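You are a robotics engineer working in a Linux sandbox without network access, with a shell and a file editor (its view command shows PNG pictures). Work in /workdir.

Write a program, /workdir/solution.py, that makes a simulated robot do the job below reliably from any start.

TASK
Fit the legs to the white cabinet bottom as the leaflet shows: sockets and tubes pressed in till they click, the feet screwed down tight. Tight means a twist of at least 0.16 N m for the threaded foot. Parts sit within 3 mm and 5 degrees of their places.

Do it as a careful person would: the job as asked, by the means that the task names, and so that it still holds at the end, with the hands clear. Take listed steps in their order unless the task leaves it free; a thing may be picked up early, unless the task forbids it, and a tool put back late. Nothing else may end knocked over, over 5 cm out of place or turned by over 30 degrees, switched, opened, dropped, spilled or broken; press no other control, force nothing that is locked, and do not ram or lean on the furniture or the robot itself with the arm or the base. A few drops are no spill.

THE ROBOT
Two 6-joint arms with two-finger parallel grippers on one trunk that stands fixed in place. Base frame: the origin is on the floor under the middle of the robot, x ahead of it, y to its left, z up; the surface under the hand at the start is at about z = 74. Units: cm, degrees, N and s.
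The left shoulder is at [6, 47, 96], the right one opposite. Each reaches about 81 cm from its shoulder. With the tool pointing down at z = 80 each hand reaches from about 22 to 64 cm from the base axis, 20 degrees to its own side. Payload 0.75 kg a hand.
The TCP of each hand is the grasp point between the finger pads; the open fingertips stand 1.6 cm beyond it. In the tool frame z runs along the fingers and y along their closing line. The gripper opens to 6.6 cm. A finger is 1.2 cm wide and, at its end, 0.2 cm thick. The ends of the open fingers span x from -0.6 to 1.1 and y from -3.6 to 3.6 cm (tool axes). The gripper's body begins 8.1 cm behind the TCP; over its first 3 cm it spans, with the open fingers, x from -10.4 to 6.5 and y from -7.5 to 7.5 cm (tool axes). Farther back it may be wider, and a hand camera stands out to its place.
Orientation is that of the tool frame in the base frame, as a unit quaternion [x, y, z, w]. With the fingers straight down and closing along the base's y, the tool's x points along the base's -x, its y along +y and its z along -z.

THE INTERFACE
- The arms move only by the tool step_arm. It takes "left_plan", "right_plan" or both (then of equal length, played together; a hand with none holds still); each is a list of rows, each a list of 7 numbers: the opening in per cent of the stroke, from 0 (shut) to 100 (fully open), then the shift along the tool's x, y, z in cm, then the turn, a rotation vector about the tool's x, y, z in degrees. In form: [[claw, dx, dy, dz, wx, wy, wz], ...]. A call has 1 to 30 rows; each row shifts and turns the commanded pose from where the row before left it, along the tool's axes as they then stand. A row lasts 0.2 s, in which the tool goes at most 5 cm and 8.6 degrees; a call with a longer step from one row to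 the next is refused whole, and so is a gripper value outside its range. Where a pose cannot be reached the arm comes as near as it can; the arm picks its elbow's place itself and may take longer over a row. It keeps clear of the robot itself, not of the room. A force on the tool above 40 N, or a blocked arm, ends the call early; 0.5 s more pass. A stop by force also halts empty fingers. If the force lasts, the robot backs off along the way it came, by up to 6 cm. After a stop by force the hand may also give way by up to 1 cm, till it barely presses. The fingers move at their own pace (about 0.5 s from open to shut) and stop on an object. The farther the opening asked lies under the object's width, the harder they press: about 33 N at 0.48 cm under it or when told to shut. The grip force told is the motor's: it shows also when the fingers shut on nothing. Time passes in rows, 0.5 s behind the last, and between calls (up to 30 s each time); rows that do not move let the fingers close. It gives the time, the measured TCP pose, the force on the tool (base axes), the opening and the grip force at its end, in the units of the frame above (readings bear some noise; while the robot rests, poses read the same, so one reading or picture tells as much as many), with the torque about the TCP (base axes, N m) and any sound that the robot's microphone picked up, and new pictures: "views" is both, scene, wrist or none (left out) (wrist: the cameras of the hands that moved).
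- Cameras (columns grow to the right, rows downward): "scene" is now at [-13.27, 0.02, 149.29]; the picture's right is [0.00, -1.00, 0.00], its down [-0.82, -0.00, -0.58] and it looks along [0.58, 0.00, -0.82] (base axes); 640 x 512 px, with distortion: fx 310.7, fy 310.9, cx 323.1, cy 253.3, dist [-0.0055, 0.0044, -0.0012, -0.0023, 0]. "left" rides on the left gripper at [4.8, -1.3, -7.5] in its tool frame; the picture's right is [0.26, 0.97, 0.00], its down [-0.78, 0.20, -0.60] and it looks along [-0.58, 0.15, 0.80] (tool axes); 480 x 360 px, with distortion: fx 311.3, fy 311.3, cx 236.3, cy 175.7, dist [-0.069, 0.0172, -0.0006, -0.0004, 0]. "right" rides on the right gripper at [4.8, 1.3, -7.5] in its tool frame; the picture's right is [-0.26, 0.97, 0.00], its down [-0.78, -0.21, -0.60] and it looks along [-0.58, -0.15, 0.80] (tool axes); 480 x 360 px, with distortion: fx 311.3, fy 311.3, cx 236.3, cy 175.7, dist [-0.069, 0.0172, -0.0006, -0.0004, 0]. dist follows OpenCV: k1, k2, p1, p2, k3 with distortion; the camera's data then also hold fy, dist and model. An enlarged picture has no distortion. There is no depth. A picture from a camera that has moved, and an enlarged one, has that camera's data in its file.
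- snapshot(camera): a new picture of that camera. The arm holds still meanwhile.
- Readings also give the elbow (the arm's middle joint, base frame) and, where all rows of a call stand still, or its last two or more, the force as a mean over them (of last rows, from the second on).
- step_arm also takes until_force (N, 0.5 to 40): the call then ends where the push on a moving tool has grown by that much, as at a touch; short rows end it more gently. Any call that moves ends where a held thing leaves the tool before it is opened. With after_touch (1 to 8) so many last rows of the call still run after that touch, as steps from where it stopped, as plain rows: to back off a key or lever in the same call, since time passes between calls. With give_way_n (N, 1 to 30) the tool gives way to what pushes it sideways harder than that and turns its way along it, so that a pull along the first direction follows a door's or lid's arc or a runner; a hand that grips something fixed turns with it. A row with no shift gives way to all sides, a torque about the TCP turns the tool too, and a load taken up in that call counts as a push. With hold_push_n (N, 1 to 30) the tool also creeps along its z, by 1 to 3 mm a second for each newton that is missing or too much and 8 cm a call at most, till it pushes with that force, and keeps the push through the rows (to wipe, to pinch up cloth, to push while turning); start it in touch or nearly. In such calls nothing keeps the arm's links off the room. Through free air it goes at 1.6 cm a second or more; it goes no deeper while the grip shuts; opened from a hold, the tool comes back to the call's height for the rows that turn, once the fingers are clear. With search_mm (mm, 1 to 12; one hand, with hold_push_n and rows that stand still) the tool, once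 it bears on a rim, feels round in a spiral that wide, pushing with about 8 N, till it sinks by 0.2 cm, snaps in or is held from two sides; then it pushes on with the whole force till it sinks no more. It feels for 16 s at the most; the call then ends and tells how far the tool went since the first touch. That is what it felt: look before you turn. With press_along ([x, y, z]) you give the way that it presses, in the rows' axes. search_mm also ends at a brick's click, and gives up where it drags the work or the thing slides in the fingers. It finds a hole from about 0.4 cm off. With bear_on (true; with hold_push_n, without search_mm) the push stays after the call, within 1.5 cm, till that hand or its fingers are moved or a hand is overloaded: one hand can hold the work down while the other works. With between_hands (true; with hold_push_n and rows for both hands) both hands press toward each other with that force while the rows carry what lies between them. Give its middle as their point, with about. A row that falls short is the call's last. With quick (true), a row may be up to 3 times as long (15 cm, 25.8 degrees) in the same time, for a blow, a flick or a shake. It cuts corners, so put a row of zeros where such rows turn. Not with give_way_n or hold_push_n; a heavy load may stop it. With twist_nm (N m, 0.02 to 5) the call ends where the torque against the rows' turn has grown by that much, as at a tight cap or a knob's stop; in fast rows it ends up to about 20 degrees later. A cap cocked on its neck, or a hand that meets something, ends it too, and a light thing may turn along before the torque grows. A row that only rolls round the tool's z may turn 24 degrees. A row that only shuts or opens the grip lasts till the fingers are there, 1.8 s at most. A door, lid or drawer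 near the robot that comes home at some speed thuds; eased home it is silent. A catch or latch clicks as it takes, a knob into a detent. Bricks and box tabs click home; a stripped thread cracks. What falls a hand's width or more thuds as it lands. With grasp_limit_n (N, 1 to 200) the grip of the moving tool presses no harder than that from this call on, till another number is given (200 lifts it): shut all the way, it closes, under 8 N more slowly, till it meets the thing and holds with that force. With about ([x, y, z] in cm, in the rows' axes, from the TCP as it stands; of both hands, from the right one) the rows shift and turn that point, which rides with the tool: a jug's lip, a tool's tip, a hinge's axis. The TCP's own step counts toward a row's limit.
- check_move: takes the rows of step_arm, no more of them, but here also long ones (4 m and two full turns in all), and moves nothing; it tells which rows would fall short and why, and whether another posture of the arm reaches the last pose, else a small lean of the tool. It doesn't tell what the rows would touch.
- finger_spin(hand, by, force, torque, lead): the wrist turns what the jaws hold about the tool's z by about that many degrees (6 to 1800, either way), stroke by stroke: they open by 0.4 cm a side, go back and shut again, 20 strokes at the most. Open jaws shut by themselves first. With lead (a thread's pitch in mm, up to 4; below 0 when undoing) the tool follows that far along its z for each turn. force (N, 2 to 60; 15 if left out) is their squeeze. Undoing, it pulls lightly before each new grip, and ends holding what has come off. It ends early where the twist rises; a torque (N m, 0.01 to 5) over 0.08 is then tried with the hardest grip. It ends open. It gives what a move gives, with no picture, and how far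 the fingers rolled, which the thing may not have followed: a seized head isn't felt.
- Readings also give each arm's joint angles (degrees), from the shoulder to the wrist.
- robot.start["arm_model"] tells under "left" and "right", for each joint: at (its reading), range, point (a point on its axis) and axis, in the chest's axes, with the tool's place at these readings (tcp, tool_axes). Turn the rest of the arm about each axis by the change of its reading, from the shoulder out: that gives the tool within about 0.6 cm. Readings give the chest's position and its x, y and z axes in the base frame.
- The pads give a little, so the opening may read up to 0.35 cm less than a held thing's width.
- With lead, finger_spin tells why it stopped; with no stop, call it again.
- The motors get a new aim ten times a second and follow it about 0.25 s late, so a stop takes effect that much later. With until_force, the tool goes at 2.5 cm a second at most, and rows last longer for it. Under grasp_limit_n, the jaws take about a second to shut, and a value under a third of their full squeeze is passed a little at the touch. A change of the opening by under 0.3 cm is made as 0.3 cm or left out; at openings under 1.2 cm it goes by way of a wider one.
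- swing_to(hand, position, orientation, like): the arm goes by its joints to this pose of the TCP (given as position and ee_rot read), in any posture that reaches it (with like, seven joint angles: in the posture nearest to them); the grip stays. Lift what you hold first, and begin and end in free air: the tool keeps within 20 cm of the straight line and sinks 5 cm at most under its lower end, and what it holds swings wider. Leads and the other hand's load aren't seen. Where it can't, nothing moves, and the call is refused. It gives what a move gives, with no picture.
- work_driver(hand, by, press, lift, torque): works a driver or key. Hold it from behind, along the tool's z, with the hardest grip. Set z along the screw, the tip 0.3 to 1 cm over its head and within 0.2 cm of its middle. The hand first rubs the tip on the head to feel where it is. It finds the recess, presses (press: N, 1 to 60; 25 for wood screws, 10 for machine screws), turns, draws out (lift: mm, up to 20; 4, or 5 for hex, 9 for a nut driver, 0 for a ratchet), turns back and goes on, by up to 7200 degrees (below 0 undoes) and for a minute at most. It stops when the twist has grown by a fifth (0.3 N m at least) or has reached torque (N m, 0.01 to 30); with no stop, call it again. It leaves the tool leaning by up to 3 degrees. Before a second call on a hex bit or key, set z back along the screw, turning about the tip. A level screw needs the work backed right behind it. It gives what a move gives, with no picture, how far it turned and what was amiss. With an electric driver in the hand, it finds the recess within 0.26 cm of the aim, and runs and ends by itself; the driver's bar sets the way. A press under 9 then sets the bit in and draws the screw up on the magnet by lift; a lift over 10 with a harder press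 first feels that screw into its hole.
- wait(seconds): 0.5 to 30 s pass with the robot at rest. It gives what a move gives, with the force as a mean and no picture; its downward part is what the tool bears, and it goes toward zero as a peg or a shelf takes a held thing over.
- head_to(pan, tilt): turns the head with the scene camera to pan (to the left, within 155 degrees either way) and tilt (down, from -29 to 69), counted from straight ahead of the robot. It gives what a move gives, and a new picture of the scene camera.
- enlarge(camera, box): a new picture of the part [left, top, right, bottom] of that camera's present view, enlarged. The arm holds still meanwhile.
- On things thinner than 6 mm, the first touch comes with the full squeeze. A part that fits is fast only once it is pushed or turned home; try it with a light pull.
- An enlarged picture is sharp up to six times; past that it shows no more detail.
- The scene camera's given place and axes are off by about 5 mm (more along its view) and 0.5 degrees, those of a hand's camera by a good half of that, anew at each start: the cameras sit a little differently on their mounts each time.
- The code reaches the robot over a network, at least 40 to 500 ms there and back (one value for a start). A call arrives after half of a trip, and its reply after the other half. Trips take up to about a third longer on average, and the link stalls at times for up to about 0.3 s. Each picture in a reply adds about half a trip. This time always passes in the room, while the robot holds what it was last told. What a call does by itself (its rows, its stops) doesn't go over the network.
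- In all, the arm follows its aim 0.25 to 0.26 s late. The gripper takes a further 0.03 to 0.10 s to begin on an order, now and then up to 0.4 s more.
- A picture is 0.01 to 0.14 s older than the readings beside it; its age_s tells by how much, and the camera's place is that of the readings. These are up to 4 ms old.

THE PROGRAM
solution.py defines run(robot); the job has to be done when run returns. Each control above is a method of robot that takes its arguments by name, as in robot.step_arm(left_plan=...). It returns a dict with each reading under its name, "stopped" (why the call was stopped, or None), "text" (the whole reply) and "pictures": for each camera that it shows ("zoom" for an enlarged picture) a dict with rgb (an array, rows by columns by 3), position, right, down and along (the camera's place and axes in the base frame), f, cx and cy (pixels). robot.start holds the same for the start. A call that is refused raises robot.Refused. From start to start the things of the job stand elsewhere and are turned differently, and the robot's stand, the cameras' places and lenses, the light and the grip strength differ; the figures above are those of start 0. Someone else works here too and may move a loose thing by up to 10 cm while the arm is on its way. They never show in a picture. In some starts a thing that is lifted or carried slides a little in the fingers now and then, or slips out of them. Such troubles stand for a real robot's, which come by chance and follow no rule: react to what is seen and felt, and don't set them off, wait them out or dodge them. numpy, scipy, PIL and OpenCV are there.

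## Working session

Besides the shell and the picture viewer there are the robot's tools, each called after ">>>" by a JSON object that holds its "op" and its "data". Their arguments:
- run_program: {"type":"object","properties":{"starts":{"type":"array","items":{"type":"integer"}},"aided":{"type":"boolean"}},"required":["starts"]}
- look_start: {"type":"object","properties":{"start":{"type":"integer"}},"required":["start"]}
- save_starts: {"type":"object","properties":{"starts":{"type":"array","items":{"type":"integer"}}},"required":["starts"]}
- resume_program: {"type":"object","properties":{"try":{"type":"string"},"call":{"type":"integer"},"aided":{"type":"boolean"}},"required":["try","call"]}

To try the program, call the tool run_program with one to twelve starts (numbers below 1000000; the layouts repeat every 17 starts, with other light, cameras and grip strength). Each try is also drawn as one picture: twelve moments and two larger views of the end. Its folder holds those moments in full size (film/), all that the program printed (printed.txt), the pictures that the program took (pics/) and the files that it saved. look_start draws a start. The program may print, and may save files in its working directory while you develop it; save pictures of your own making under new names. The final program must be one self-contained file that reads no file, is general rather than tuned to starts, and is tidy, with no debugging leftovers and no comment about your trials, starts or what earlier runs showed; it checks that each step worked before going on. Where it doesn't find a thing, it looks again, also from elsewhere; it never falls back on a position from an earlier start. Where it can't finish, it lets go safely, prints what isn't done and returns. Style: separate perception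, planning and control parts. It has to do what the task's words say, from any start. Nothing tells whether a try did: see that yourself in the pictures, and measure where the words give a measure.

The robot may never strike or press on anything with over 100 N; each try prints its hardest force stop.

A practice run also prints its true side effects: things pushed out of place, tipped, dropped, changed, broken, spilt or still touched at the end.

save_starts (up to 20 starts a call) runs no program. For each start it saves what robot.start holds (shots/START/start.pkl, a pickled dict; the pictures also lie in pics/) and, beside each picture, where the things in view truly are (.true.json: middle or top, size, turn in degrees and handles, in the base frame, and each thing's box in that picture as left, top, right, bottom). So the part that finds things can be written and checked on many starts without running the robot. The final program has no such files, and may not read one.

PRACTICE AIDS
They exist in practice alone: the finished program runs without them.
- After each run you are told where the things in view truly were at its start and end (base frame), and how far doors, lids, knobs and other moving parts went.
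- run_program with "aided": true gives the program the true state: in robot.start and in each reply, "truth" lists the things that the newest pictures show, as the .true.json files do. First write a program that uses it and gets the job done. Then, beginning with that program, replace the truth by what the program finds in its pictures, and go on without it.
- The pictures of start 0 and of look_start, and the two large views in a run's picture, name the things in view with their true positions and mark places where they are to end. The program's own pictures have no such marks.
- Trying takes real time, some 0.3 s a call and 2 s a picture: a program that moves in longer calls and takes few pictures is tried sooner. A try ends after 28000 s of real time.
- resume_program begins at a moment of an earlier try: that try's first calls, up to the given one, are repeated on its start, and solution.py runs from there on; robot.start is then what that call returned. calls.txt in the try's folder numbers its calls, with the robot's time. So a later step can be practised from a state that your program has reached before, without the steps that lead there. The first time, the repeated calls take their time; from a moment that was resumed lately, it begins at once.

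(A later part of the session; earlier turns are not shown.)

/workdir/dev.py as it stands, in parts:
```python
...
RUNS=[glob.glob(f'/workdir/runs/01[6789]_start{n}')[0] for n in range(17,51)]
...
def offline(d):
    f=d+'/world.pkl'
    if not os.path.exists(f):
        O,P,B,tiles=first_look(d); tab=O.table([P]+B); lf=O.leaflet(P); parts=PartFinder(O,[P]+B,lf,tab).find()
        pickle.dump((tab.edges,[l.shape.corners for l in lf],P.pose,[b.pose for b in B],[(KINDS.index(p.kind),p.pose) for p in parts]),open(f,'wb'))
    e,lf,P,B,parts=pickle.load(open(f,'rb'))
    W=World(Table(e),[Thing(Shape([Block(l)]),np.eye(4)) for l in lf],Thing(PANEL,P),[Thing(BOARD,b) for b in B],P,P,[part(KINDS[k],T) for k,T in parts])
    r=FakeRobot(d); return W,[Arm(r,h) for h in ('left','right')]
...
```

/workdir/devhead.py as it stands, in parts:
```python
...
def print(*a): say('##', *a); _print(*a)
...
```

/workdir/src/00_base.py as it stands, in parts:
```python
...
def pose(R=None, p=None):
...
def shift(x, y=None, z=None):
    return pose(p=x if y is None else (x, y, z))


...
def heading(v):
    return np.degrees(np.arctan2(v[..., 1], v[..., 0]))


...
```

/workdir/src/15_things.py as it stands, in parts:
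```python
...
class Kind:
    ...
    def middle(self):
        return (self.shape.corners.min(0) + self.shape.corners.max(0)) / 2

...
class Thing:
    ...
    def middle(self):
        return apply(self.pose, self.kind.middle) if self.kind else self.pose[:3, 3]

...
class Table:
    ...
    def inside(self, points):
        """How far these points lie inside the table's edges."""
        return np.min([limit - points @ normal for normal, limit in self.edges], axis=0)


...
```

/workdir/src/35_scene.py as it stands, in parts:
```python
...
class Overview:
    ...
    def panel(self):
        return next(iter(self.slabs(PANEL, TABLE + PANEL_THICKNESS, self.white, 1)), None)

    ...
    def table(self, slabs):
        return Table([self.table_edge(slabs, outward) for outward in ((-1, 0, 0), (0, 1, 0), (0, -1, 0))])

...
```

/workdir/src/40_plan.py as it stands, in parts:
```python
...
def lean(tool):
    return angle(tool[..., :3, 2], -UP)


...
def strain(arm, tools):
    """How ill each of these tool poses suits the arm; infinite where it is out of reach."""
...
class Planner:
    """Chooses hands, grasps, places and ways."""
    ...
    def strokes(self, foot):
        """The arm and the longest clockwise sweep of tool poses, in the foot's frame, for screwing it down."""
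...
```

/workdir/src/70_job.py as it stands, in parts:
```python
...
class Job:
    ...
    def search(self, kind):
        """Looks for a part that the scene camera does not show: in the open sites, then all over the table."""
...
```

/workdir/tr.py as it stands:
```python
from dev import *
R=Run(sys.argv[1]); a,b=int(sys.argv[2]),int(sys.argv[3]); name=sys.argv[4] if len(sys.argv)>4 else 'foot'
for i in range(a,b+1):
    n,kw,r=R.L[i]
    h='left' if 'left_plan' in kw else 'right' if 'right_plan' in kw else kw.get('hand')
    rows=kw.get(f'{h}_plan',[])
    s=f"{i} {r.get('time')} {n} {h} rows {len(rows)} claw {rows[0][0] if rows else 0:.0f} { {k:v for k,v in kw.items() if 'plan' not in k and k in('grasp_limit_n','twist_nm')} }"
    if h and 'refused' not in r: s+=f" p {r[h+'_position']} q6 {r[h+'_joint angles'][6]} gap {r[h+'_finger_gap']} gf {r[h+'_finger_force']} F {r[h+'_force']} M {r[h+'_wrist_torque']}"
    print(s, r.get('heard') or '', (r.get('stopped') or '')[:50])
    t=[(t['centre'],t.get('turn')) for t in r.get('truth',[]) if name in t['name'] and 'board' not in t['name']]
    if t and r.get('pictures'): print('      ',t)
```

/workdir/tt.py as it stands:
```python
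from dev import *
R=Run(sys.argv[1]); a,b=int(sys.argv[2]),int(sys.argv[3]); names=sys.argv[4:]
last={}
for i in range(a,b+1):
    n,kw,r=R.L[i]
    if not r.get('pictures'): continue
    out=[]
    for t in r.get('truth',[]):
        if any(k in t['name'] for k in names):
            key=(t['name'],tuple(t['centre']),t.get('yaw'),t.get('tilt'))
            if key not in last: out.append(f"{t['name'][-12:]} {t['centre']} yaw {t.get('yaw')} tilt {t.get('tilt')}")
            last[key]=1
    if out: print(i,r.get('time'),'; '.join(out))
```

View /workdir/runs/029_start57/film.png

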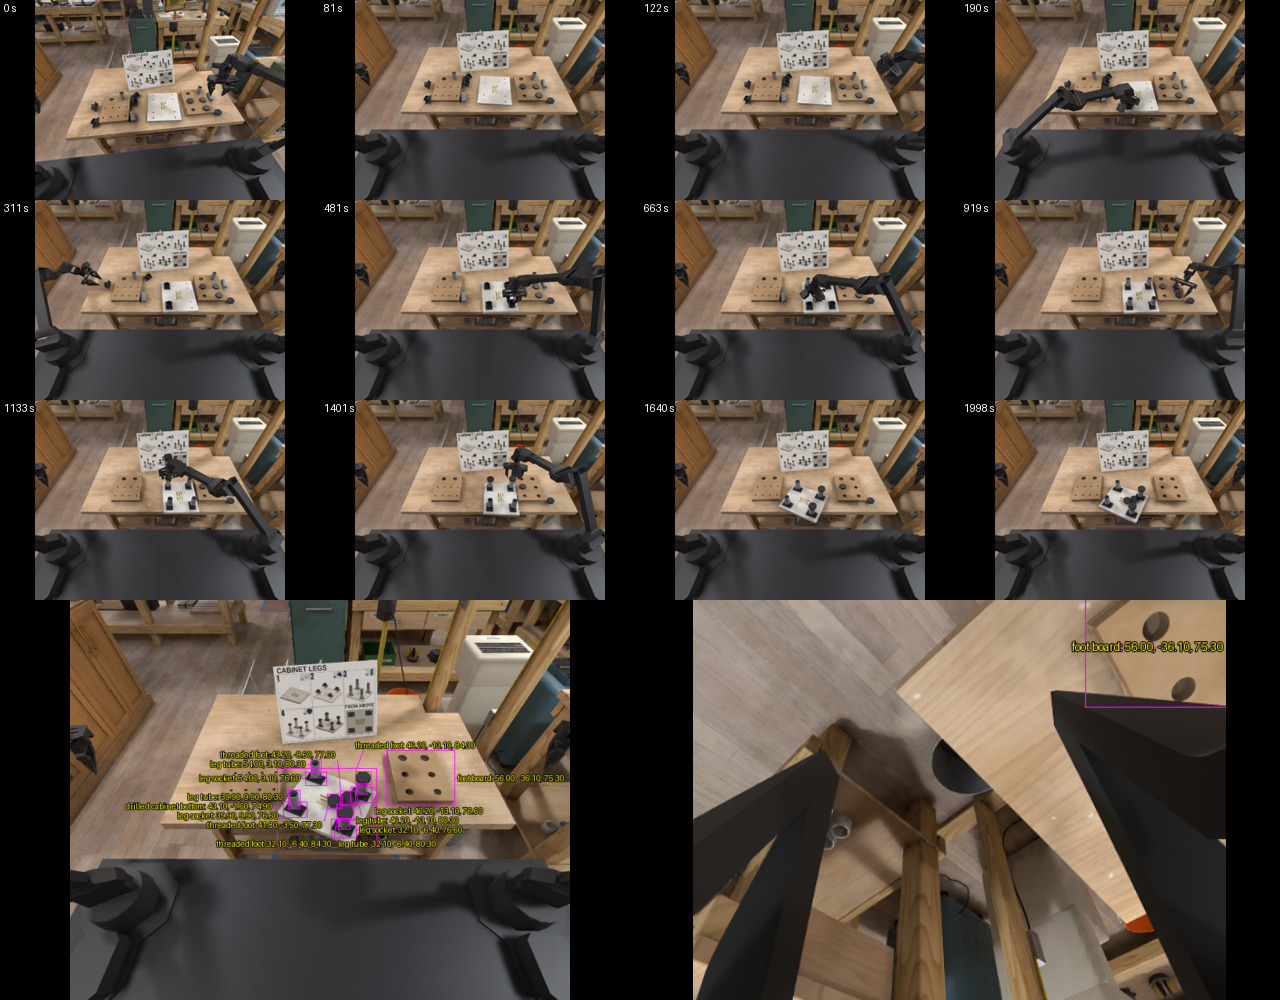

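```bash
cd /workdir && cat src/35_scene.py; cat > x3.py <<'EOF'
from dev import *
W,arms=offline(RUNS[17]); PL=Planner(W,arms)
for k in range(17):
    W,arms=offline(RUNS[17+k])
    xs=np.arange(10,60,.25); ins=W.table.inside(np.c_[xs,0*xs+W.panel.middle[1],0*xs+74])
    print(k,'near edge',xs[ins>0].min(),'panel',W.panel.middle[:2],round(heading(W.panel.pose[:3,0])),'boards',[b.middle[:2].round().tolist() for b in W.boards])
W,arms=offline(RUNS[17]); W.parts=[]; W.boards=[]; PL=Planner(W,arms)
for x,y in [(46,-7),(48,-7),(50,-7),(51,-7),(52,-7),(53,-7),(54,-7),(56,-7),(44,0),(46,0),(56,-15),(58,-15),(60,-15),(30,-7),(26,-7),(24,-7)]:
    T=shift(x,y,84.3); a,sw=PL.strokes(T)
    print(x,y,round(np.hypot(x-6,47-abs(y)),1),a and (5*len(sw),round(lean(sw[0])), np.median(strain(a,T@sw)).round(1)))
EOF
python3 x3.py
```

```text
# ======================================================================================
# Perception: the table from above
# ======================================================================================

FIELD = np.array([[15.0, -70.0], [80.0, 70.0]])     # the part of the table top that is looked at
PIXELS_A_CM = 10.0


def overhead(tiles):
    """Joins pictures that were taken from one place into one that looks straight down from there."""
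    eye = tiles[0].eye
    camera = pose(np.array([[0, -1, 0], [-1, 0, 0], [0, 0, -1.0]]), eye)
    focal, centre = [PIXELS_A_CM * (eye[2] - TABLE)] * 2, PIXELS_A_CM * (FIELD[1] - eye[:2])[::-1]
    rows, columns = (PIXELS_A_CM * (FIELD[1] - FIELD[0])).astype(int)
    view = Picture(np.zeros((rows, columns, 3)), focal, centre, camera)
    points = view.ground(np.stack(np.meshgrid(np.arange(columns), np.arange(rows)), -1), TABLE)
    depth = np.full((rows, columns), -np.inf)
    for tile in tiles:
        pixels = tile.project(points)
        inside = np.minimum(pixels, tile.size - pixels).min(-1)
        colours, better, both = tile.colours(pixels), inside > depth, (inside > 0) & (depth > 0)
        if both.sum() > 500:
            colours *= np.median((view.rgb[both] + 1) / (colours[both] + 1), axis=0)
        view.rgb[better], depth[better] = colours[better], inside[better]
    return view


def sight_of(picture, thing, move, screens=(), spacing=5.0):
    """The thing in the picture; move(x) is the nudge of the thing for the unknowns x."""
    to_camera = inverse(picture.camera)
    return Sight(picture, thing.shape, lambda x: to_camera @ thing.moved(move(x)).pose,
                 [(s.shape, to_camera @ s.pose) for s in screens], spacing)


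def level(x):
    """The nudge of a thing that slides on the table by x, y and a turn."""
    return np.array([x[0], x[1], 0, 0, 0, x[2]])


def ramp(x, low, high):
    return np.clip((x - low) / (high - low), 0, 1).astype(np.float32)


class Overview:
    """The overhead picture, and how much each pixel looks like the panel, a board or a part."""

    def __init__(self, tiles):
        self.picture = picture = overhead(tiles)
        smooth = cv2.GaussianBlur(picture.rgb, (0, 0), 1.5) + 1
        (left, top), (right, bottom) = picture.project([(62, 50, TABLE), (32, -50, TABLE)]).astype(int)
        wood = smooth / np.median(smooth[top:bottom:3, left:right:3].reshape(-1, 3), axis=0)
        self.brightness = wood.mean(-1)
        warmth = (wood[..., 0] - wood[..., 2]) / (wood[..., 0] + wood[..., 2])
        self.grey = ramp(warmth - 0.3 * np.maximum(0.5 - self.brightness, 0), -0.07, -0.125)
        self.white = self.grey * ramp(self.brightness, 0.7, 1.0)
        self.brown = ramp(warmth, -0.02, 0.035)

    def slab_guesses(self, shape, top, colour, count=5):
        """Poses at which the top face of a slab matches the picture's edges and colours best."""
        view, step = self.picture, 4
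        maps = np.concatenate([view.edge_maps(8), colour[None]])[:, ::step, ::step]
        points, ways = shape.edges(1000 * UP, 1.0)
        points, ways = points[points[:, 2] == 0], ways[points[:, 2] == 0]
        grid = np.linspace(-0.9, 0.9, 6)
        inner = np.array([(u, v, 0) for u in grid for v in grid]) * points.max(0)
        scale = view.focal[0] / (view.eye[2] - top) / step
        pad = int(scale * length(points).max()) + 1
        rows, columns = maps.shape[1:]
        maps = np.pad(maps, ((0, 0), (pad, pad), (pad, pad)))
        best, best_yaw = np.zeros((rows, columns), np.float32), np.zeros((rows, columns))
        for yaw in range(0, 180, 3):
            R = view.camera[:3, :3].T @ turn("z", yaw)[:3, :3]
            at = np.round(scale * np.vstack([points, inner]) @ R[:2].T).astype(int) + pad
            kinds = np.r_[direction_index(ways @ R.T, 90), [8] * len(inner)]
            match = sum(maps[k, v:v + rows, u:u + columns] for k, (u, v) in zip(kinds, at))
            best_yaw[match > best] = yaw
            best = np.maximum(best, match)
        guesses = []
        for _ in range(count):
            v, u = np.unravel_index(np.argmax(best), best.shape)
            guesses.append(Thing(shape, shift(view.ground((step * u, step * v), top)) @ turn("z", best_yaw[v, u])))
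            cv2.circle(best, (int(u), int(v)), int(3 * scale), 0, -1)
        return guesses

    def slabs(self, shape, top, colour, count):
        """The best matches of a slab that do not overlap."""
        ranked = []
        for guess in self.slab_guesses(shape, top, colour, 3 * count):
            thing, score = fit_slab(self.picture, guess)
            ranked.append((score + colour[self.picture.silhouette([thing])].mean(), thing))
        found = []
        for score, thing in sorted(ranked, key=lambda pair: -pair[0]):
            if score > 0.85 and all(length(thing.middle - other.middle) > 19 for other in found):
                found.append(thing)
        return found[:count]

    def panel(self):
        return next(iter(self.slabs(PANEL, TABLE + PANEL_THICKNESS, self.white, 1)), None)

    def boards(self):
        return self.slabs(BOARD, TABLE + BOARD_THICKNESS, self.brown, 2)

    def again(self, thing, top, colour, riders=()):
        """A slab that was last known so, with these parts standing on it; None if it does not show."""
        yaw = heading(thing.pose[:3, 0])

        def fitted(guess):
            T = shift(*guess.middle[:2], top) @ turn("z", yaw + wrap(heading(guess.pose[:3, 0]) - yaw, 180))
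            screens = [part(rider.kind, T @ inverse(thing.pose) @ rider.pose) for rider in riders]
            seen, score = fit_slab(self.picture, Thing(thing.shape, T), screens, (14, 8, 5, 3, 2))
            free = self.picture.silhouette([seen]) & ~self.picture.silhouette(screens)
            return score + colour[free].mean(), seen

        best = fitted(thing)
        if best[0] < 1.25 or length(best[1].middle - thing.middle) > 0.5:
            guesses = [g for g in self.slab_guesses(thing.shape, top, colour) if length(g.middle - thing.middle) < 18]
            best = max([best] + [fitted(guess) for guess in guesses], key=lambda pair: pair[0])
        say(f"   slab {best[0]:.2f} moved {offset(thing.pose, best[1].pose)}") if thing.shape is PANEL or length(best[1].middle - thing.middle) > .15 else 0  #DEV
        return best[1] if best[0] > 0.85 else None

    def table_edge(self, slabs, outward):
        """The first long line beyond the slabs in this direction, as (n, d): the table is where n . p < d."""
        view, outward = self.picture, np.array(outward, float)
        along = np.cross(outward, UP)
        free = cv2.dilate(view.silhouette(slabs).astype(np.uint8), np.ones((25, 25))) == 0
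        centre = np.r_[slabs[0].middle[:2], TABLE]
        begin, run = (((slabs[0].corners - centre) @ outward).max() + 1, 45) if outward[0] else (50, 22)
        outs, runs, slopes = np.arange(begin, 80, 0.1), np.arange(-1, 1, 0.02) * run, np.arange(-0.15, 0.15, 0.005)
        points = centre + (outs[:, None, None] + slopes[:, None] * runs)[..., None] * outward + runs[:, None] * along
        at = np.round(view.project(points)).astype(int)
        seen = view.inside(at)
        at = at.clip(0, view.size - 1)
        seen &= free[at[..., 1], at[..., 0]]
        strength = view.edge_maps(3)[4 if outward[0] else 0][at[..., 1], at[..., 0]]
        match = (strength * seen).sum(-1) / (seen.sum(-1) + 25)
        if match.max() < 0.3:
            return outward, (np.c_[FIELD, [0, 0]] @ outward).max()
        first = np.argmax(match.max(1) > max(0.3, 0.6 * match.max()))
        row, column = np.unravel_index(np.argmax(match[first:first + 8]), (8, len(slopes)))
        normal = unit(outward - slopes[column] * along)
        return normal, normal @ (centre + outs[first + row] * outward)

    def table(self, slabs):
        return Table([self.table_edge(slabs, outward) for outward in ((-1, 0, 0), (0, 1, 0), (0, -1, 0))])

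    def leaflet(self, panel):
        """A block that holds the standing leaflet: the wide pale patch that runs out at the top of the picture."""
        view, size = self.picture, int(6 * PIXELS_A_CM)
        pale = ((self.grey > 0.5) & ~view.silhouette([panel])).astype(np.uint8)
        pale = cv2.morphologyEx(np.pad(pale, ((size, 0), (0, 0)), mode="edge"), cv2.MORPH_CLOSE, np.ones((5, 5)))
        pale = cv2.morphologyEx(pale, cv2.MORPH_OPEN, np.ones((size, size)))[size:]
        patches = [c[:, 0] for c in cv2.findContours(pale, cv2.RETR_EXTERNAL, cv2.CHAIN_APPROX_SIMPLE)[0]]
        patches = [c for c in patches if c[:, 1].min() == 0 and abs(view.ground(c, TABLE)[:, 1].mean()) < 45]
        if not patches:
            return []
        base = view.ground(cv2.convexHull(max(patches, key=cv2.contourArea))[:, 0], TABLE)
        corners = [base + step for step in ((-1, 0, 0), (20, 0, 0), (7, 0, 27), (14, 0, 27))]
        return [Thing(Shape([Block(np.vstack(corners))]), np.eye(4))]


def fit_slab(picture, thing, screens=(), reaches=(10, 5, 3, 2)):
    fit = fit_edges([sight_of(picture, thing, level, screens)], [1.5, 1.5, 5], reaches=reaches)
    return thing.moved(level(fit.x)), fit.score


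def camera_error(picture, slabs):
    """The nudge of the camera under which slabs of known size, lying level, fit the picture best."""
    def place(k):
        return lambda x: inverse(nudge(picture.camera, x)) @ nudge(slabs[k].pose, level(x[6 + 3 * k:]))

    sights = [Sight(picture, thing.shape, place(k)) for k, thing in enumerate(slabs)]
    return fit_edges(sights, [0.1, 0.1, 1.0, 0.6, 0.6, 0.05] + [3, 3, 3] * len(slabs), reaches=(10, 8, 5, 3, 2)).x[:6]
0 near edge 30.25 panel [51.18 -0.85] 90 boards [[51.0, -31.0], [51.0, 30.0]]
1 near edge 25.0 panel [46.01 -5.46] 90 boards [[46.0, -36.0], [41.0, 26.0]]
2 near edge 31.0 panel [51.99  9.91] 90 boards [[52.0, -21.0], [52.0, 41.0]]
3 near edge 24.5 panel [43.21  1.53] 1 boards [[47.0, -27.0], [47.0, 36.0]]
4 near edge 25.75 panel [46.43 -4.68] 93 boards [[43.0, -36.0], [41.0, 28.0]]
5 near edge 35.75 panel [56.66 -0.85] 90 boards [[57.0, 30.0], [56.0, -31.0]]
6 near edge 35.0 panel [54.4  -9.18] 176 boards [[56.0, -35.0], [56.0, 27.0]]
7 near edge 24.0 panel [44.91 -9.98] 90 boards [[45.0, 21.0], [45.0, -41.0]]
8 near edge 25.5 panel [46.48  0.04] 90 boards [[46.0, -31.0], [46.0, 32.0]]
9 near edge 24.75 panel [45.65 -9.78] 90 boards [[46.0, -41.0], [46.0, 21.0]]
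10 near edge 31.25 panel [52.3   5.64] 15 boards [[53.0, -28.0], [51.0, 36.0]]
11 near edge 25.25 panel [46.16  0.64] 90 boards [[46.0, -30.0], [45.0, 33.0]]
12 near edge 29.75 panel [ 49.64 -10.25] 89 boards [[51.0, 21.0], [51.0, -41.0]]
13 near edge 25.0 panel [45.25 11.27] 89 boards [[44.0, -21.0], [46.0, 42.0]]
14 near edge 24.75 panel [45.57 -4.1 ] 90 boards [[46.0, -35.0], [45.0, 27.0]]
15 near edge 30.25 panel [51.2  -9.96] 90 boards [[51.0, 21.0], [51.0, -41.0]]
16 near edge 25.5 panel [50.92  5.26] 177 boards [[49.0, -24.0], [47.0, 33.0]]
46 -7 56.6 (305, 0, np.float64(0.0))
48 -7 58.0 (310, 0, np.float64(0.5))
50 -7 59.5 (160, 8, np.float64(0.2))
51 -7 60.2 (125, 8, np.float64(0.4))
52 -7 61.0 (135, 16, np.float64(0.0))
53 -7 61.7 (120, 16, np.float64(0.0))
54 -7 62.5 (105, 16, np.float64(0.2))
56 -7 64.0 (105, 25, np.float64(0.0))
44 0 60.4 (115, 8, np.float64(0.5))
46 0 61.7 (120, 16, np.float64(0.0))
56 -15 59.4 (160, 8, np.float64(0.1))
58 -15 61.1 (135, 16, np.float64(0.0))
60 -15 62.8 (95, 16, np.float64(0.3))
30 -7 46.6 (310, 0, np.float64(0.0))
26 -7 44.7 (310, 0, np.float64(0.0))
24 -7 43.9 (310, 0, np.float64(0.2))
```

```bash
cd /workdir && for s in 27 32 53; do echo == $s; grep "##\|foot at\|tighten\|stroke\|goal\|hidden\|slide" runs/029_start$s/dev.txt | sed -n '/tube 4 is fast/,$p' | cut -c1-150 | grep -v "stroke 30\|stroke 1[01]" ; done
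```

```text
== 27
 510    899 ## tube 4 is fast
 518    908 foot at [ 37.19 -37.89  75.87] tilt 52 to (9.0, -7.8) by right cost 11.1
 552    981    stroke 70 total 70
 559    994    stroke 70 total 140
 566   1007    stroke 70 total 210
 573   1020    stroke 70 total 280
 580   1033    stroke 70 total 350
 587   1046    stroke 70 total 420
 594   1059    stroke 70 total 490
 601   1072    stroke 70 total 560
 608   1085    stroke 70 total 630
 615   1098    stroke 70 total 700
 622   1111    stroke 70 total 770
 629   1125    stroke 70 total 840
 636   1139    stroke 70 total 910
 644   1154    stroke 70 total 980
 651   1163    tighten gone 1.16 torque [ 0.21 -0.09  0.06] F [11.7 -8.4 14.1] moved [-0.05  0.04 -0.  ]
 652   1164    tighten gone 1.28 torque [-0.18 -0.16  0.1 ] F [ 9.1 -3.5 11.3] moved [-0.02 -0.01  0.  ]
 653   1165    stroke 0 total 1020
 661   1178    stroke 70 total 1090
 668   1188    tighten gone 0.84 torque [ 0.02 -0.41  0.06] F [-0.9  5.8  9.6] moved [-0.05  0.01 -0.  ]
 669   1189    tighten gone 1.15 torque [0.02 0.02 0.16] F [11.  -6.1 13. ] moved [ 0.   -0.03  0.01]
 670   1190    tighten gone 1.30 torque [-0.32 -0.19  0.15] F [ 5.9 -0.2 11.9] moved [-0.   -0.01 -0.  ]
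 671   1191    tighten gone 1.28 torque [-0.46 -0.2   0.17] F [ 3.9  0.5 11.4] moved [-0.02  0.01  0.01]
 672   1192    stroke 0 total 1130
 679   1203    stroke 40 total 1170
 686   1212    tighten gone 0.30 torque [-0.14 -0.43  0.19] F [-6.9 10.2  7.9] moved [-0.03 -0.   -0.05]
 687   1214    tighten gone 0.17 torque [-0.11 -0.45  0.43] F [-5.7 11.1  7.6] moved [-0.01 -0.01 -0.  ]
 691   1219 ## foot 1 is fast
 696   1225 foot at [ 43.35 -31.64  76.7 ] tilt 0 to (-9.0, -7.8) by right cost 1.8
 757   1386    stroke 165 total 1080
 764   1398    tighten gone 0.35 torque [0.05 0.64 0.27] F [  8.5 -11.3  16.2] moved [-0.01  0.01 -0.03]
 765   1399    tighten gone 0.99 torque [-0.24  0.61  0.32] F [ 3.7 -3.4 12.2] moved [-0.01  0.01 -0.02]
 766   1400    tighten gone 1.61 torque [0.01 0.67 0.35] F [  8.  -10.3  16.3] moved [ 0.02  0.01 -0.03]
 767   1401    tighten gone 1.46 torque [-0.12  0.71  0.35] F [ 5.5 -4.8 12.1] moved [ 0.    0.01 -0.01]
 771   1406 ## foot 2 is fast
 776   1412 foot at [ 44.67 -39.49  75.52] tilt 1 to (9.0, 7.8) by right cost 16.3
 799   1461 foot at [ 47.95 -11.95  75.87] tilt 50 to (9.0, 7.8) by left cost 6.1
 859   1617    stroke 160 total 1075
 866   1628    tighten gone 0.40 torque [-0.45  0.21  0.31] F [ 0.1  1.7 13.1] moved [-0.02 -0.02 -0.02]
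 867   1629    tighten gone 1.09 torque [-0.58  0.4   0.3 ] F [-1.   3.  14.4] moved [-0.   -0.01  0.  ]
 868   1630    tighten gone 1.76 torque [-0.33  0.7   0.37] F [ 2.9  0.9 12.5] moved [-0.01  0.    0.01]
 869   1632    tighten gone 1.72 torque [-0.46  0.73  0.34] F [ 2.6  1.  11.6] moved [ 0.01  0.01 -0.02]
 873   1637 ## foot 3 is fast
 878   1642 foot at [ 50.93 -39.59  75.87] tilt 51 to (-9.0, 7.8) by right cost 12.4
 941   1799    stroke 155 total 1070
 948   1811    tighten gone 0.94 torque [-0.49  0.59  0.33] F [ 4.4 -2.8 11. ] moved [-0.02 -0.01 -0.01]
 949   1812    tighten gone 1.46 torque [-0.29  0.89  0.36] F [ 4.2 -4.9 11.2] moved [-0.01 -0.01  0.  ]
 950   1814    tighten gone 2.31 torque [-0.4   0.78  0.39] F [ 4.  -2.1  7.4] moved [-0.01  0.02 -0.02]
 954   1819 ## foot 4 is fast
 965   1840    goal [ 8.21 -4.97  0.02  0.06 -0.1   9.75]
 966   1841    slide [-0.33  0.06  0.02  0.09  0.37 -0.64] F [-11.3   9.7  -0.4]
 969   1844    slide [-0.25 -0.08  0.04  0.05  0.19 -1.39] F [-11.7   9.9  -0.9]
 972   1847    slide [-0.38 -0.2   0.01  0.04  0.06 -1.39] F [-11.8   9.7  -0.6]
 975   1851    slide [-0.43 -0.31  0.01 -0.06  0.14 -1.62] F [-12.4  10.5  -2.6]
 977   1852    goal [ 0.57  0.73 -0.   -0.02 -0.    1.76]
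 978   1854    slide [-0.39 -0.39 -0.01 -0.08  0.05 -1.6 ] F [  6.8 -11.4   0.6]
 994   1879    stroke 15 total 40
1001   1887    tighten gone 0.22 torque [-0.37  0.44  0.46] F [ 7.  -6.1 10.3] moved [-0.04  0.   -0.01]
1005   1893 ## foot 4 is fast
1010   1898 ## all four legs are fitted
1010   1898 ## real 6373 sim 1897.9
== 32
 572   1005 ## tube 4 is fast
 580   1015 foot at [ 51.13 -29.64  75.85] tilt 24 to (9.0, -7.8) by right cost 2.1
 609   1064    stroke 85 total 85
 616   1078    stroke 85 total 170
 623   1093    stroke 85 total 255
 630   1108    stroke 85 total 340
 637   1124    stroke 85 total 425
 644   1139    stroke 85 total 510
 651   1154    stroke 85 total 595
 658   1168    stroke 85 total 680
 665   1184    stroke 85 total 765
 672   1199    stroke 85 total 850
 680   1215    stroke 85 total 935
 688   1233    stroke 85 total 1020
 695   1244    tighten gone 1.41 torque [ 0.2   0.17 -0.01] F [10.9 15.  14.2] moved [-0.   -0.04  0.01]
 696   1245    tighten gone 1.38 torque [ 0.53 -0.51  0.  ] F [-11.6  -5.3   7.4] moved [ 0.04 -0.09  0.  ]
 697   1246    stroke 0 total 1060
 704   1257    stroke 40 total 1100
 711   1267    tighten gone 0.76 torque [ 0.61 -0.2   0.01] F [-3.   0.6 10.1] moved [ 0.   -0.1   0.01]
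 712   1268    tighten gone 1.07 torque [ 0.47 -0.29  0.12] F [-1.9  3.5 10. ] moved [ 0.02 -0.09  0.01]
 713   1269    stroke 0 total 1140
 720   1279    stroke 5 total 1180
 727   1287    tighten gone 0.38 torque [ 0.58 -0.12  0.18] F [-2.3  2.9  9.9] moved [-0.02 -0.04  0.02]
 728   1288    tighten gone 0.84 torque [ 0.11 -0.01  0.27] F [ 5.6 10.2 12.5] moved [ 0.02 -0.03 -0.  ]
 729   1290    tighten gone 0.77 torque [ 0.3  -0.43  0.26] F [-2.8  3.   9.6] moved [ 0.02 -0.01  0.01]
 730   1291    tighten gone 0.86 torque [ 0.19 -0.4   0.3 ] F [-3.1  3.4  9.7] moved [ 0.   -0.01 -0.  ]
 731   1292    stroke 0 total 1220
 738   1303    stroke 40 total 1260
 745   1312    tighten gone 0.19 torque [0.49 0.44 0.36] F [-0.8  3.6 10.8] moved [-0.01 -0.02  0.01]
 749   1318 ## foot 1 is fast
 754   1324 foot at [ 50.1  -46.75  76.7 ] tilt 0 to (9.0, 7.8) by right cost 1.8
 815   1475    stroke 160 total 1075
 822   1487    tighten gone 0.68 torque [-0.47 -0.28  0.28] F [ 4.1  9.3 16.4] moved [ 0.02 -0.06  0.  ]
 823   1488    tighten gone 1.28 torque [-0.74 -0.31  0.26] F [ 6.4 13.3 15.9] moved [-0.03 -0.02 -0.  ]
 824   1490    tighten gone 1.95 torque [-0.83 -0.3   0.33] F [ 5.5 14.1 17.3] moved [ 0.02 -0.   -0.03]
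 825   1491    tighten gone 1.84 torque [-0.85 -0.32  0.34] F [ 6.9 14.4 16. ] moved [-0.01 -0.01 -0.01]
 826   1492    stroke 0 total 1115
 833   1502    stroke 5 total 1155
 840   1510    tighten gone 0.72 torque [-0.62 -0.24  0.34] F [ 7.2 11.8 17.1] moved [ 0.02 -0.02  0.01]
 844   1516 ## foot 2 is fast
 850   1524 foot at [ 35.27 -48.93  75.89] tilt 52 to (-9.0, -7.8) by right cost 10.3
 913   1678    stroke 160 total 1075
 920   1690    tighten gone 0.85 torque [-0.3   0.12  0.32] F [ 9.2  6.8 17.5] moved [ 0.01 -0.05  0.  ]
 921   1692    tighten gone 1.04 torque [-0.54 -0.37  0.36] F [ 0.9  1.7 12.4] moved [-0.   -0.03 -0.01]
 922   1693    tighten gone 1.62 torque [-0.74 -0.16  0.37] F [ 5.5  5.4 12.6] moved [-0.01 -0.01 -0.01]
 926   1698 ## foot 3 is fast
 931   1706 foot at [ 56.23 -54.97  75.5 ] tilt 0 to (-9.0, 7.8) by right cost 0.2
 989   1849    stroke 160 total 1075
 996   1862    tighten gone 0.78 torque [-0.85 -0.11  0.38] F [ 4.4  5.2 16.5] moved [ 0.01 -0.03  0.  ]
1000   1867 ## foot 4 is fast
1012   1892    goal [ 8.49  1.99 -0.01  0.12  0.03 -2.58]
1013   1894    slide [-0.39  0.02  0.01 -0.23  0.18  1.49] F [-14.6  -9.2   0.7]
1016   1897    slide [-0.3  -0.04 -0.05 -0.12  0.05  1.26] F [-13.9  -9.4  -2.7]
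1019   1900    slide [-0.26  0.04 -0.07 -0.09  0.2   1.6 ] F [-13.9  -9.5  -2. ]
1021   1902    goal [ 1.06 -0.73  0.03 -0.04 -0.05 -5.17]
1022   1904    slide [-0.08  0.18  0.02 -0.09  0.09  2.03] F [-5.1 -1.   0.6]
1039   1932    stroke 0 total 40
1046   1940    tighten gone 0.26 torque [-0.51  0.08  0.56] F [ 8.4  8.2 16.4] moved [-0.   -0.04 -0.  ]
1050   1945 ## foot 4 is fast
1055   1953 ## all four legs are fitted
1055   1953 ## real 6680 sim 1952.6
== 53
 422    888 ## tube 4 is fast
 430    898 foot at [60.44 -9.06 75.84] tilt 22 to (-9.0, -7.8) by right cost 11.9
 463    983    stroke 155 total 155
 470   1003    stroke 155 total 310
 477   1023    stroke 155 total 465
 484   1042    stroke 155 total 620
 491   1062    stroke 155 total 775
 499   1083    stroke 155 total 930
 509   1107    stroke 145 total 1075
 516   1121    tighten gone 0.63 torque [ 0.15 -0.27  0.23] F [-2.   5.4  9. ] moved [-0.01  0.   -0.01]
 517   1122    tighten gone 1.10 torque [0.88 0.46 0.35] F [ 16.7 -12.3  16.6] moved [ 0.01 -0.   -0.02]
 518   1124    tighten gone 1.41 torque [0.37 0.21 0.4 ] F [ 8.9 -4.  14.3] moved [ 0.01 -0.02 -0.  ]
 522   1130 ## foot 1 is fast
 527   1137 foot at [ 52.23 -33.58  75.53] tilt 1 to (9.0, -7.8) by right cost 13.8
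 548   1191 foot at [42.07  6.   77.32] tilt 1 to (-9.0, 7.8) by left cost 0.2
 607   1347    stroke 190 total 1090
 614   1362    tighten gone 0.04 torque [0.41 0.81 0.62] F [  7.5 -10.3  15.7] moved [-0.01  0.01 -0.  ]
 618   1368 ## foot 2 is fast
 623   1374 foot at [ 42.32 -25.99  76.7 ] tilt 0 to (9.0, -7.8) by right cost 21.0
 645   1429 foot at [42.33  6.16 77.35] tilt 2 to (9.0, -7.8) by left cost 2.4
 705   1593    stroke 155 total 1070
 712   1606    tighten gone 0.49 torque [-0.29  0.92  0.35] F [10.1 -3.5 16.4] moved [ 0.   -0.   -0.02]
 716   1612 ## foot 3 is fast
 728   1635    goal [ 8.92 -5.62  0.01 -0.11 -0.   -3.89]
 729   1637    slide [-0.23  0.16  0.02  0.23  0.39 -0.12] F [-11.    8.7   2.8]
 732   1642    slide [-0.24  0.12 -0.02  0.32  0.28 -0.19] F [-11.9   9.2   1.8]
 735   1646    slide [-0.24  0.09  0.01  0.24  0.22 -0.37] F [-13.2   9.3   1.8]
 737   1648    goal [ 0.31 -0.02  0.   -0.07 -0.17  0.35]
 745   1659 foot at [ 58.94 -34.33  75.51] tilt 0 to (9.0, 7.8) by right cost 26.7
 766   1706 foot at [50.55  2.11 77.69] tilt 45 to (9.0, 7.8) by left cost 12.3
 834   1886    stroke 155 total 1070
 841   1900    tighten gone 0.88 torque [-0.18  0.41  0.34] F [ 8.1 -4.7 13.6] moved [-0.01 -0.01 -0.02]
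 842   1901    tighten gone 1.37 torque [-0.2   0.72  0.37] F [ 8.7 -5.1 15. ] moved [-0.01  0.01 -0.02]
 846   1907 ## foot 4 is fast
 851   1912 ## all four legs are fitted
 851   1912 ## real 6430 sim 1912.3
```

```bash
cd /workdir && for s in 27 32 53; do echo == $s; grep -A1 "foot . is fast" runs/029_start$s/dev.txt | cut -c1-150 | grep slab; done; grep -B14 -A3 "foot 3 is fast" runs/029_start27/dev.txt | cut -c1-170; python3 tt.py 29:27 850 880 foot bottom tube;  python3 tr.py 29:27 855 872 xx | cut -c1-220
```

```text
== 27
 696   1225    slab 1.86 moved [-0.05 -0.03  0.    0.09 -0.02  0.22]
 776   1412    slab 1.85 moved [-0.04 -0.02 -0.    0.14  0.02 -0.06]
 878   1642    slab 1.85 moved [ 0.   -0.    0.01 -0.06  0.03  0.03]
 959   1824    slab 1.85 moved [-0.04 -0.04  0.04  0.03 -0.06 -0.04]
1010   1898    slab 1.74 moved [-0.05  0.    0.03  0.01 -0.02  0.04]
== 32
 754   1324    slab 1.84 moved [ 0.04 -0.02  0.14 -0.23  0.27  0.25]
 850   1524    slab 1.83 moved [-0.05 -0.06  0.05  0.05 -0.21 -0.42]
 931   1706    slab 1.84 moved [-0.02  0.02  0.03  0.04  0.02  0.02]
1006   1875    slab 1.83 moved [-0.02  0.    0.06  0.11 -0.23  0.01]
1055   1953    slab 1.71 moved [-0.    0.01  0.03  0.07 -0.09  0.05]
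== 53
 527   1137    slab 1.84 moved [-0.15  0.11  0.03  0.08  0.02 -0.02]
 623   1374    slab 1.85 moved [ 0.02 -0.04  0.02  0.02 -0.03  0.01]
 721   1617    slab 1.86 moved [-0.01 -0.01 -0.04 -0.1   0.03 -0.05]
 851   1912    slab 1.67 moved [ 0.03 -0.03 -0.02 -0.06  0.08  0.06]
 848   1590    stroke 305 total 915
 853   1602    panel 0.82 moved [-0.01 -0.01 -0.01 -0.   -0.    0.02]
 853   1602    height 0.68 miss [-0.01  0.02  0.17] tilt 0.3 upright True
 856   1608    turn 0-8 miss [ 0.05  0.1  -0.13  0.08  0.27  0.45] torque [0.23 0.   0.04] F [-4.   4.1 -0.6] gap 4.87
 857   1611    turn 8-16 miss [ 0.1   0.05 -0.11  0.15 -0.01  0.42] torque [-0.12 -0.19  0.05] F [-13.2   8.2  -0.9] gap 4.87
 858   1614    turn 16-24 miss [ 0.08  0.07 -0.11 -0.06  0.14  0.5 ] torque [0.26 0.2  0.02] F [-4.6  4.1 -0.8] gap 4.87
 859   1617    turn 24-32 miss [ 0.01  0.   -0.08  0.01  0.07  0.79] torque [-0.02 -0.09  0.24] F [-4.2  2.7 -4.8] gap 4.87
 859   1617    stroke 160 total 1075
 863   1624    panel 0.82 moved [-0.08  0.05  0.02 -0.01 -0.    0.12]
 863   1624    height 0.68 miss [-0.01  0.03 -0.01] tilt 0.3 upright True
 866   1628    tighten gone 0.40 torque [-0.45  0.21  0.31] F [ 0.1  1.7 13.1] moved [-0.02 -0.02 -0.02]
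 867   1629    tighten gone 1.09 torque [-0.58  0.4   0.3 ] F [-1.   3.  14.4] moved [-0.   -0.01  0.  ]
 868   1630    tighten gone 1.76 torque [-0.33  0.7   0.37] F [ 2.9  0.9 12.5] moved [-0.01  0.    0.01]
 869   1632    tighten gone 1.72 torque [-0.46  0.73  0.34] F [ 2.6  1.  11.6] moved [ 0.01  0.01 -0.02]
 873   1637 ## foot 3 is fast
 878   1642    slab 1.85 moved [ 0.   -0.    0.01 -0.06  0.03  0.03]
 878   1642 foot at [ 50.93 -39.59  75.87] tilt 51 to (-9.0, 7.8) by right cost 12.4
 880   1655    part 0.60 at [ 50.93 -39.62  75.96] tilt 51 off [ 0.   -0.03  0.09]
853 1602.2 binet bottom [42.2, 10.5, 74.9] yaw 6.0 tilt 0; leg tube [34.0, 1.8, 80.3] yaw 35.0 tilt 0; leg tube [32.4, 17.4, 80.3] yaw 10.0 tilt 0; leg tube [50.4, 19.1, 80.3] yaw -106.0 tilt 0; leg tube [51.9, 3.6, 80.3] yaw -108.0 tilt 0; hreaded foot [50.4, 19.1, 84.4] yaw 141.0 tilt 0; hreaded foot [50.4, -40.1, 75.8] yaw 102.0 tilt 51; hreaded foot [51.9, 3.6, 84.3] yaw 26.0 tilt 0; hreaded foot [34.0, 1.8, 84.3] yaw -52.0 tilt 0
863 1624.4 binet bottom [42.1, 10.5, 74.9] yaw 6.0 tilt 0; leg tube [33.9, 1.9, 80.3] yaw 35.0 tilt 0; leg tube [32.4, 17.4, 80.3] yaw 11.0 tilt 0; leg tube [50.3, 19.2, 80.3] yaw -106.0 tilt 0; leg tube [51.8, 3.7, 80.3] yaw -108.0 tilt 0; hreaded foot [50.3, 19.2, 84.3] yaw -16.0 tilt 0; hreaded foot [51.8, 3.7, 84.3] yaw 26.0 tilt 0; hreaded foot [33.9, 1.9, 84.3] yaw -51.0 tilt 0
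876 None hreaded foot [50.3, 19.2, 84.3] yaw -20.0 tilt 0
880 1655.2 foot board [52.1, -27.5, 75.3] yaw -93.0 tilt 0
855 1606.5 step_arm left rows 6 claw 0 {'grasp_limit_n': 9} p [50.14, 19.16, 85.96] q6 153.6 gap 4.87 gf 7.9 F [7.9, -3.9, 9.9] M [0.15, 0.24, -0.02]  
856 1608.4 step_arm left rows 7 claw 0 {'twist_nm': 0.14} p [50.35, 19.2, 85.93] q6 114.0 gap 4.87 gf 8.3 F [-4.0, 4.1, -0.6] M [0.23, 0.0, 0.04]  
857 1611.4 step_arm left rows 8 claw 0 {'twist_nm': 0.14} p [50.52, 19.08, 85.9] q6 74.1 gap 4.87 gf 8.2 F [-13.2, 8.2, -0.9] M [-0.12, -0.19, 0.05]  
858 1614.4 step_arm left rows 8 claw 0 {'twist_nm': 0.14} p [50.54, 18.98, 85.86] q6 34.1 gap 4.87 gf 8.4 F [-4.6, 4.1, -0.8] M [0.26, 0.2, 0.02]  
859 1616.7 step_arm left rows 8 claw 0 {'twist_nm': 0.14} p [50.42, 18.78, 85.85] q6 -5.3 gap 4.87 gf 8.0 F [-4.2, 2.7, -4.8] M [-0.02, -0.09, 0.24]  
860 1618.0 step_arm left rows 3 claw 100 {'grasp_limit_n': 200} p [50.45, 18.79, 85.88] q6 -5.9 gap 6.54 gf 0.0 F [-2.9, 1.1, -1.1] M [-0.05, 0.01, 0.04]  
861 1622.8 step_arm left rows 21 claw 100 {} p [50.08, 19.13, 86.67] q6 153.7 gap 6.54 gf 0.1 F [14.7, -8.0, -2.0] M [0.13, 0.24, 0.0]  
862 1623.6 swing_to left rows 0 claw 0 {} p [50.04, 19.14, 86.68] q6 153.8 gap 6.54 gf 0.1 F [-5.1, 2.9, -1.0] M [-0.07, -0.16, -0.01]  
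863 1624.4 step_arm left rows 1 claw 100 {} p [50.05, 19.13, 86.69] q6 153.8 gap 6.54 gf 0.0 F [-4.4, 3.8, -2.1] M [-0.07, -0.13, 0.02]  
864 1625.5 step_arm left rows 1 claw 100 {} p [50.18, 19.14, 85.82] q6 153.8 gap 6.54 gf 0.1 F [-1.4, 0.9, 2.3] M [0.12, 0.25, -0.03]  
865 1626.9 step_arm left rows 3 claw 0 {'grasp_limit_n': 200} p [50.14, 19.09, 85.69] q6 153.9 gap 4.79 gf 32.9 F [1.2, -0.2, 6.5] M [0.22, 0.2, -0.08]  
866 1628.0 step_arm left rows 3 claw 0 {} p [50.12, 19.06, 85.67] q6 153.8 gap 4.79 gf 32.8 F [0.1, 1.7, 13.1] M [-0.45, 0.21, 0.31]  
867 1629.2 step_arm left rows 3 claw 0 {} p [50.11, 19.06, 85.67] q6 152.8 gap 4.79 gf 33.3 F [-1.0, 3.0, 14.4] M [-0.58, 0.4, 0.3]  
868 1630.4 step_arm left rows 3 claw 0 {} p [50.1, 19.06, 85.68] q6 151.4 gap 4.79 gf 33.3 F [2.9, 0.9, 12.5] M [-0.33, 0.7, 0.37]  
869 1631.5 step_arm left rows 3 claw 0 {} p [50.1, 19.07, 85.67] q6 149.9 gap 4.79 gf 33.2 F [2.6, 1.0, 11.6] M [-0.46, 0.73, 0.34]  
870 1632.5 step_arm left rows 2 claw 0 {} p [50.1, 19.07, 85.69] q6 150.0 gap 4.79 gf 33.1 F [-5.6, 5.1, -4.5] M [-0.28, 0.05, 0.0]  
871 1633.9 step_arm left rows 3 claw 82 {'grasp_limit_n': 200} p [50.11, 19.05, 85.72] q6 150.0 gap 5.39 gf 0.1 F [-5.9, 4.0, -2.4] M [-0.13, -0.23, -0.02]  
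872 1635.2 step_arm left rows 3 claw 100 {} p [50.12, 19.04, 85.74] q6 150.0 gap 6.58 gf 0.2 F [-5.8, 4.4, -2.2] M [-0.16, -0.18, -0.02]  
```

```bash
cd /workdir && grep -h -B6 "foot . is fast" runs/02[3458]_*/dev.txt | grep "tighten\|stroke\|fast" | cut -c13-90 | awk '/stroke/{s=$0; t=""} /tighten/{t=t" | "$3" "$(NF>0?0:0)} /fast/{print s}' | head -0; python3 - <<'EOF'
import glob,re
for f in sorted(glob.glob('/workdir/runs/02[34589]_*/dev.txt')):
    out=[];cur=''
    for l in open(f):
        m=re.search(r'stroke (\d+) total (\d+)',l)
        if m: 
            if int(m[2])>1000: cur+=f' S{m[1]}:{m[2]}'
        if 'torque grew' in l: cur+=' !'
        m=re.search(r'tighten gone (\S+) torque \[(.*?)\]',l)
        if m: cur+=f' ({m[1]},{m[2].split()[2]})'
        if re.search('foot . is fast',l): print(f[14:25],cur); cur=''
EOF
```

```text
023_start27  (1.94,-0.03) (1.78,-0.01) (1.69,0.03) (1.40,0.01) (1.31,0.21) (1.45,0.2) (1.38,0.06) (1.60,0.23) (0.77,0.66)
023_start27  S200:1115 (0.72,0.55) S0:1155
023_start27  S200:1115 (0.42,0.74) S0:1155
023_start27  ! S165:1080 (1.46,0.35) (1.52,0.35) (1.44,0.35) (1.38,0.38) S0:1120 ! S5:1160 (1.49,0.35) (1.45,0.35) (1.47,0.39) (0.46,0.58) S0:1200
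023_start31  S105:1050 ! S25:1090 (1.04,0.44) (0.92,0.39) (1.02,0.43) (0.48,0.46) S0:1130
023_start31  ! S225:1140 (1.24,0.28) (1.10,0.41) (0.05,0.56) S0:1180
023_start31  S200:1100 (0.34,0.81) S0:1140
023_start31  S200:1115 (0.29,0.76) S0:1155
023_start32  S85:1020 (2.08,0.1) (1.69,0.03) (1.81,0.05) (1.27,0.14) S0:1060 S85:1145 (1.06,0.42) (0.90,0.53) (0.83,0.55) (0.60,0.52) S0:1185
024_start21  ! S170:1085 (1.21,0.37) (1.59,0.33) (1.27,0.4) (0.36,0.66) S0:1125
024_start21  S200:1115 (0.40,0.68) S0:1155
024_start21  S200:1115 (0.42,0.74) S0:1155
024_start21  S200:1115 (0.32,0.89) S0:1155
024_start22  S115:1035 (2.31,0.05) (2.35,0.08) (2.82,0.03) (2.86,0.02) S0:1075 ! (1.34,0.37) (1.05,0.36) (1.07,0.34) (0.58,0.51)
024_start22  (1.81,0.02) (2.15,0.03) (2.12,0.06) (2.10,0.03) (1.49,0.18) (1.43,0.25) (1.44,0.29) (1.23,0.32) ! (1.95,0.21) (1.60,0.27) (1.24,0.49) (0.85,0.71) ! (0.70,0.56)
024_start22  S200:1100 (0.32,0.81) S0:1140
024_start22  S200:1115 (0.17,0.7) S0:1155
024_start25  S200:1115 (0.26,0.77) S0:1155
024_start25  S200:1115 (0.36,0.69) S0:1155
024_start25  S200:1115 (0.40,0.86) S0:1155
024_start25  S200:1100 (0.30,0.88) S0:1140
024_start26  ! S235:1135 (1.19,0.43) (0.09,0.79) S0:1175
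024_start26  ! S160:1075 (1.58,0.39) (1.55,0.38) (1.54,0.38) (1.46,0.4) S0:1115 ! S5:1155 (1.53,0.38) (1.44,0.44) (1.52,0.4) (0.74,0.58) S0:1195
024_start26  S200:1115 (0.34,0.7) S0:1155
024_start26  S200:1115 (0.37,0.95) S0:1155
024_start28  ! S165:1080 (1.57,0.39) (1.49,0.32) (1.55,0.37) (1.24,0.44) S0:1120 ! S10:1160 (0.30,0.85) S0:1200
024_start28  S200:1100 (0.32,0.69) S0:1140
024_start28  S200:1115 (0.26,0.87) S0:1155
024_start28  S200:1115 (0.27,0.79) S0:1155
025_start17  S140:1120 (1.47,0.18) (1.89,0.24) (1.80,0.3) (1.78,0.26) S0:1160 S100:1260 (1.29,0.13) (1.87,0.29) (1.64,0.43) (1.90,0.35)
025_start17  S170:1020 (1.15,0.06) (1.59,0.05) S0:1060 S100:1160 (0.14,0.28) (0.07,0.47)
025_start17  S200:1100 (0.16,0.49)
025_start17  S200:1115 (0.11,0.39)
025_start19  S160:1120 ! S160:1280 (0.49,0.37)
025_start19  S200:1100 (0.20,0.43)
025_start19  S200:1115 (0.30,0.42)
025_start19  S200:1115 (0.15,0.39)
025_start24  S300:1215 (0.19,0.4)
025_start24  S200:1115 (0.28,0.4)
025_start24  S200:1100 (0.15,0.35)
025_start24  S200:1115 (0.17,0.57)
025_start30  S115:1035 (0.89,0.14) (1.92,-0.07) S0:1075 ! S40:1115 (0.17,0.35)
025_start30  S200:1100 (0.23,0.46)
025_start30  ! S230:1145 (0.21,0.55)
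025_start30  S200:1115 (0.25,0.43)
025_start32  (1.34,-0.02) (1.47,0.1) S0:1040 S100:1140 (0.10,0.46)
025_start32  S200:1115 (0.20,0.39)
025_start32  S200:1115 ! (0.25,0.4)
025_start32  S200:1115 (0.31,0.49)
025_start33  (1.27,0.08) (1.68,0.) S0:1030 ! S85:1115 (0.36,0.19) (0.70,0.39)
025_start33  ! S165:1080 (0.26,0.36)
025_start33  ! S165:1080 (0.27,0.42)
025_start33  S200:1115 (0.16,0.39)
028_start24  S180:1080 (0.24,0.35)
028_start24  ! S170:1085 (0.40,0.36)
028_start24  S200:1115 (0.13,0.4)
028_start24  ! S175:1090 (0.22,0.56)
028_start27  (1.95,0.01) (2.08,0.07) S0:1030 ! S90:1120 (0.80,0.42) (0.93,0.41)
028_start27  S290:1205 S200:1115 (0.18,0.36)
028_start27  ! (0.23,0.39)
028_start27  ! S170:1085 (0.44,0.38)
028_start29  S95:1045 (1.22,-0.01) (1.71,0.) S0:1085 S95:1180 (0.76,0.14) (1.21,0.2) (1.67,0.3) (1.82,0.19) S0:1220 (0.66,0.32) (0.85,0.41) (1.01,0.51)
028_start29  ! S175:1090 (0.36,0.33) (0.21,0.62)
028_start29  ! S175:1075 (0.21,0.35)
028_start29  S200:1115 (0.16,0.43)
029_start27  (1.16,0.06) (1.28,0.1) S0:1020 S70:1090 (0.84,0.06) (1.15,0.16) (1.30,0.15) (1.28,0.17) S0:1130 S40:1170 (0.30,0.19) (0.17,0.43)
029_start27  ! S165:1080 (0.35,0.27) (0.99,0.32) (1.61,0.35) (1.46,0.35)
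029_start27  S160:1075 (0.40,0.31) (1.09,0.3) (1.76,0.37) (1.72,0.34)
029_start27  ! S155:1070 (0.94,0.33) (1.46,0.36) (2.31,0.39)
029_start27  ! (0.22,0.46)
029_start32  S85:1020 (1.41,-0.01) (1.38,0.) S0:1060 S40:1100 (0.76,0.01) (1.07,0.12) S0:1140 ! S5:1180 (0.38,0.18) (0.84,0.27) (0.77,0.26) (0.86,0.3) S0:1220 S40:1260 (0.19,0.36)
029_start32  S160:1075 (0.68,0.28) (1.28,0.26) (1.95,0.33) (1.84,0.34) S0:1115 ! S5:1155 (0.72,0.34)
029_start32  ! S160:1075 (0.85,0.32) (1.04,0.36) (1.62,0.37)
029_start32  S160:1075 (0.78,0.38)
029_start32  ! (0.26,0.56)
029_start53  ! S145:1075 (0.63,0.23) (1.10,0.35) (1.41,0.4)
029_start53  ! S190:1090 (0.04,0.62)
029_start53  ! S155:1070 (0.49,0.35)
029_start53  ! S155:1070 (0.88,0.34) (1.37,0.37)
029_start57  S55:1045 (0.91,0.03) (0.91,0.05) S0:1085 S40:1125 (0.70,0.3) (0.53,0.3) (1.09,0.28) (0.76,0.32) S0:1165 S40:1205 ! (0.34,0.67)
029_start57  ! S180:1080 (0.42,0.31) (1.23,0.3) (0.40,0.59)
029_start57  (0.30,0.53)
029_start57  ! (0.71,0.33) (0.79,0.49)
```

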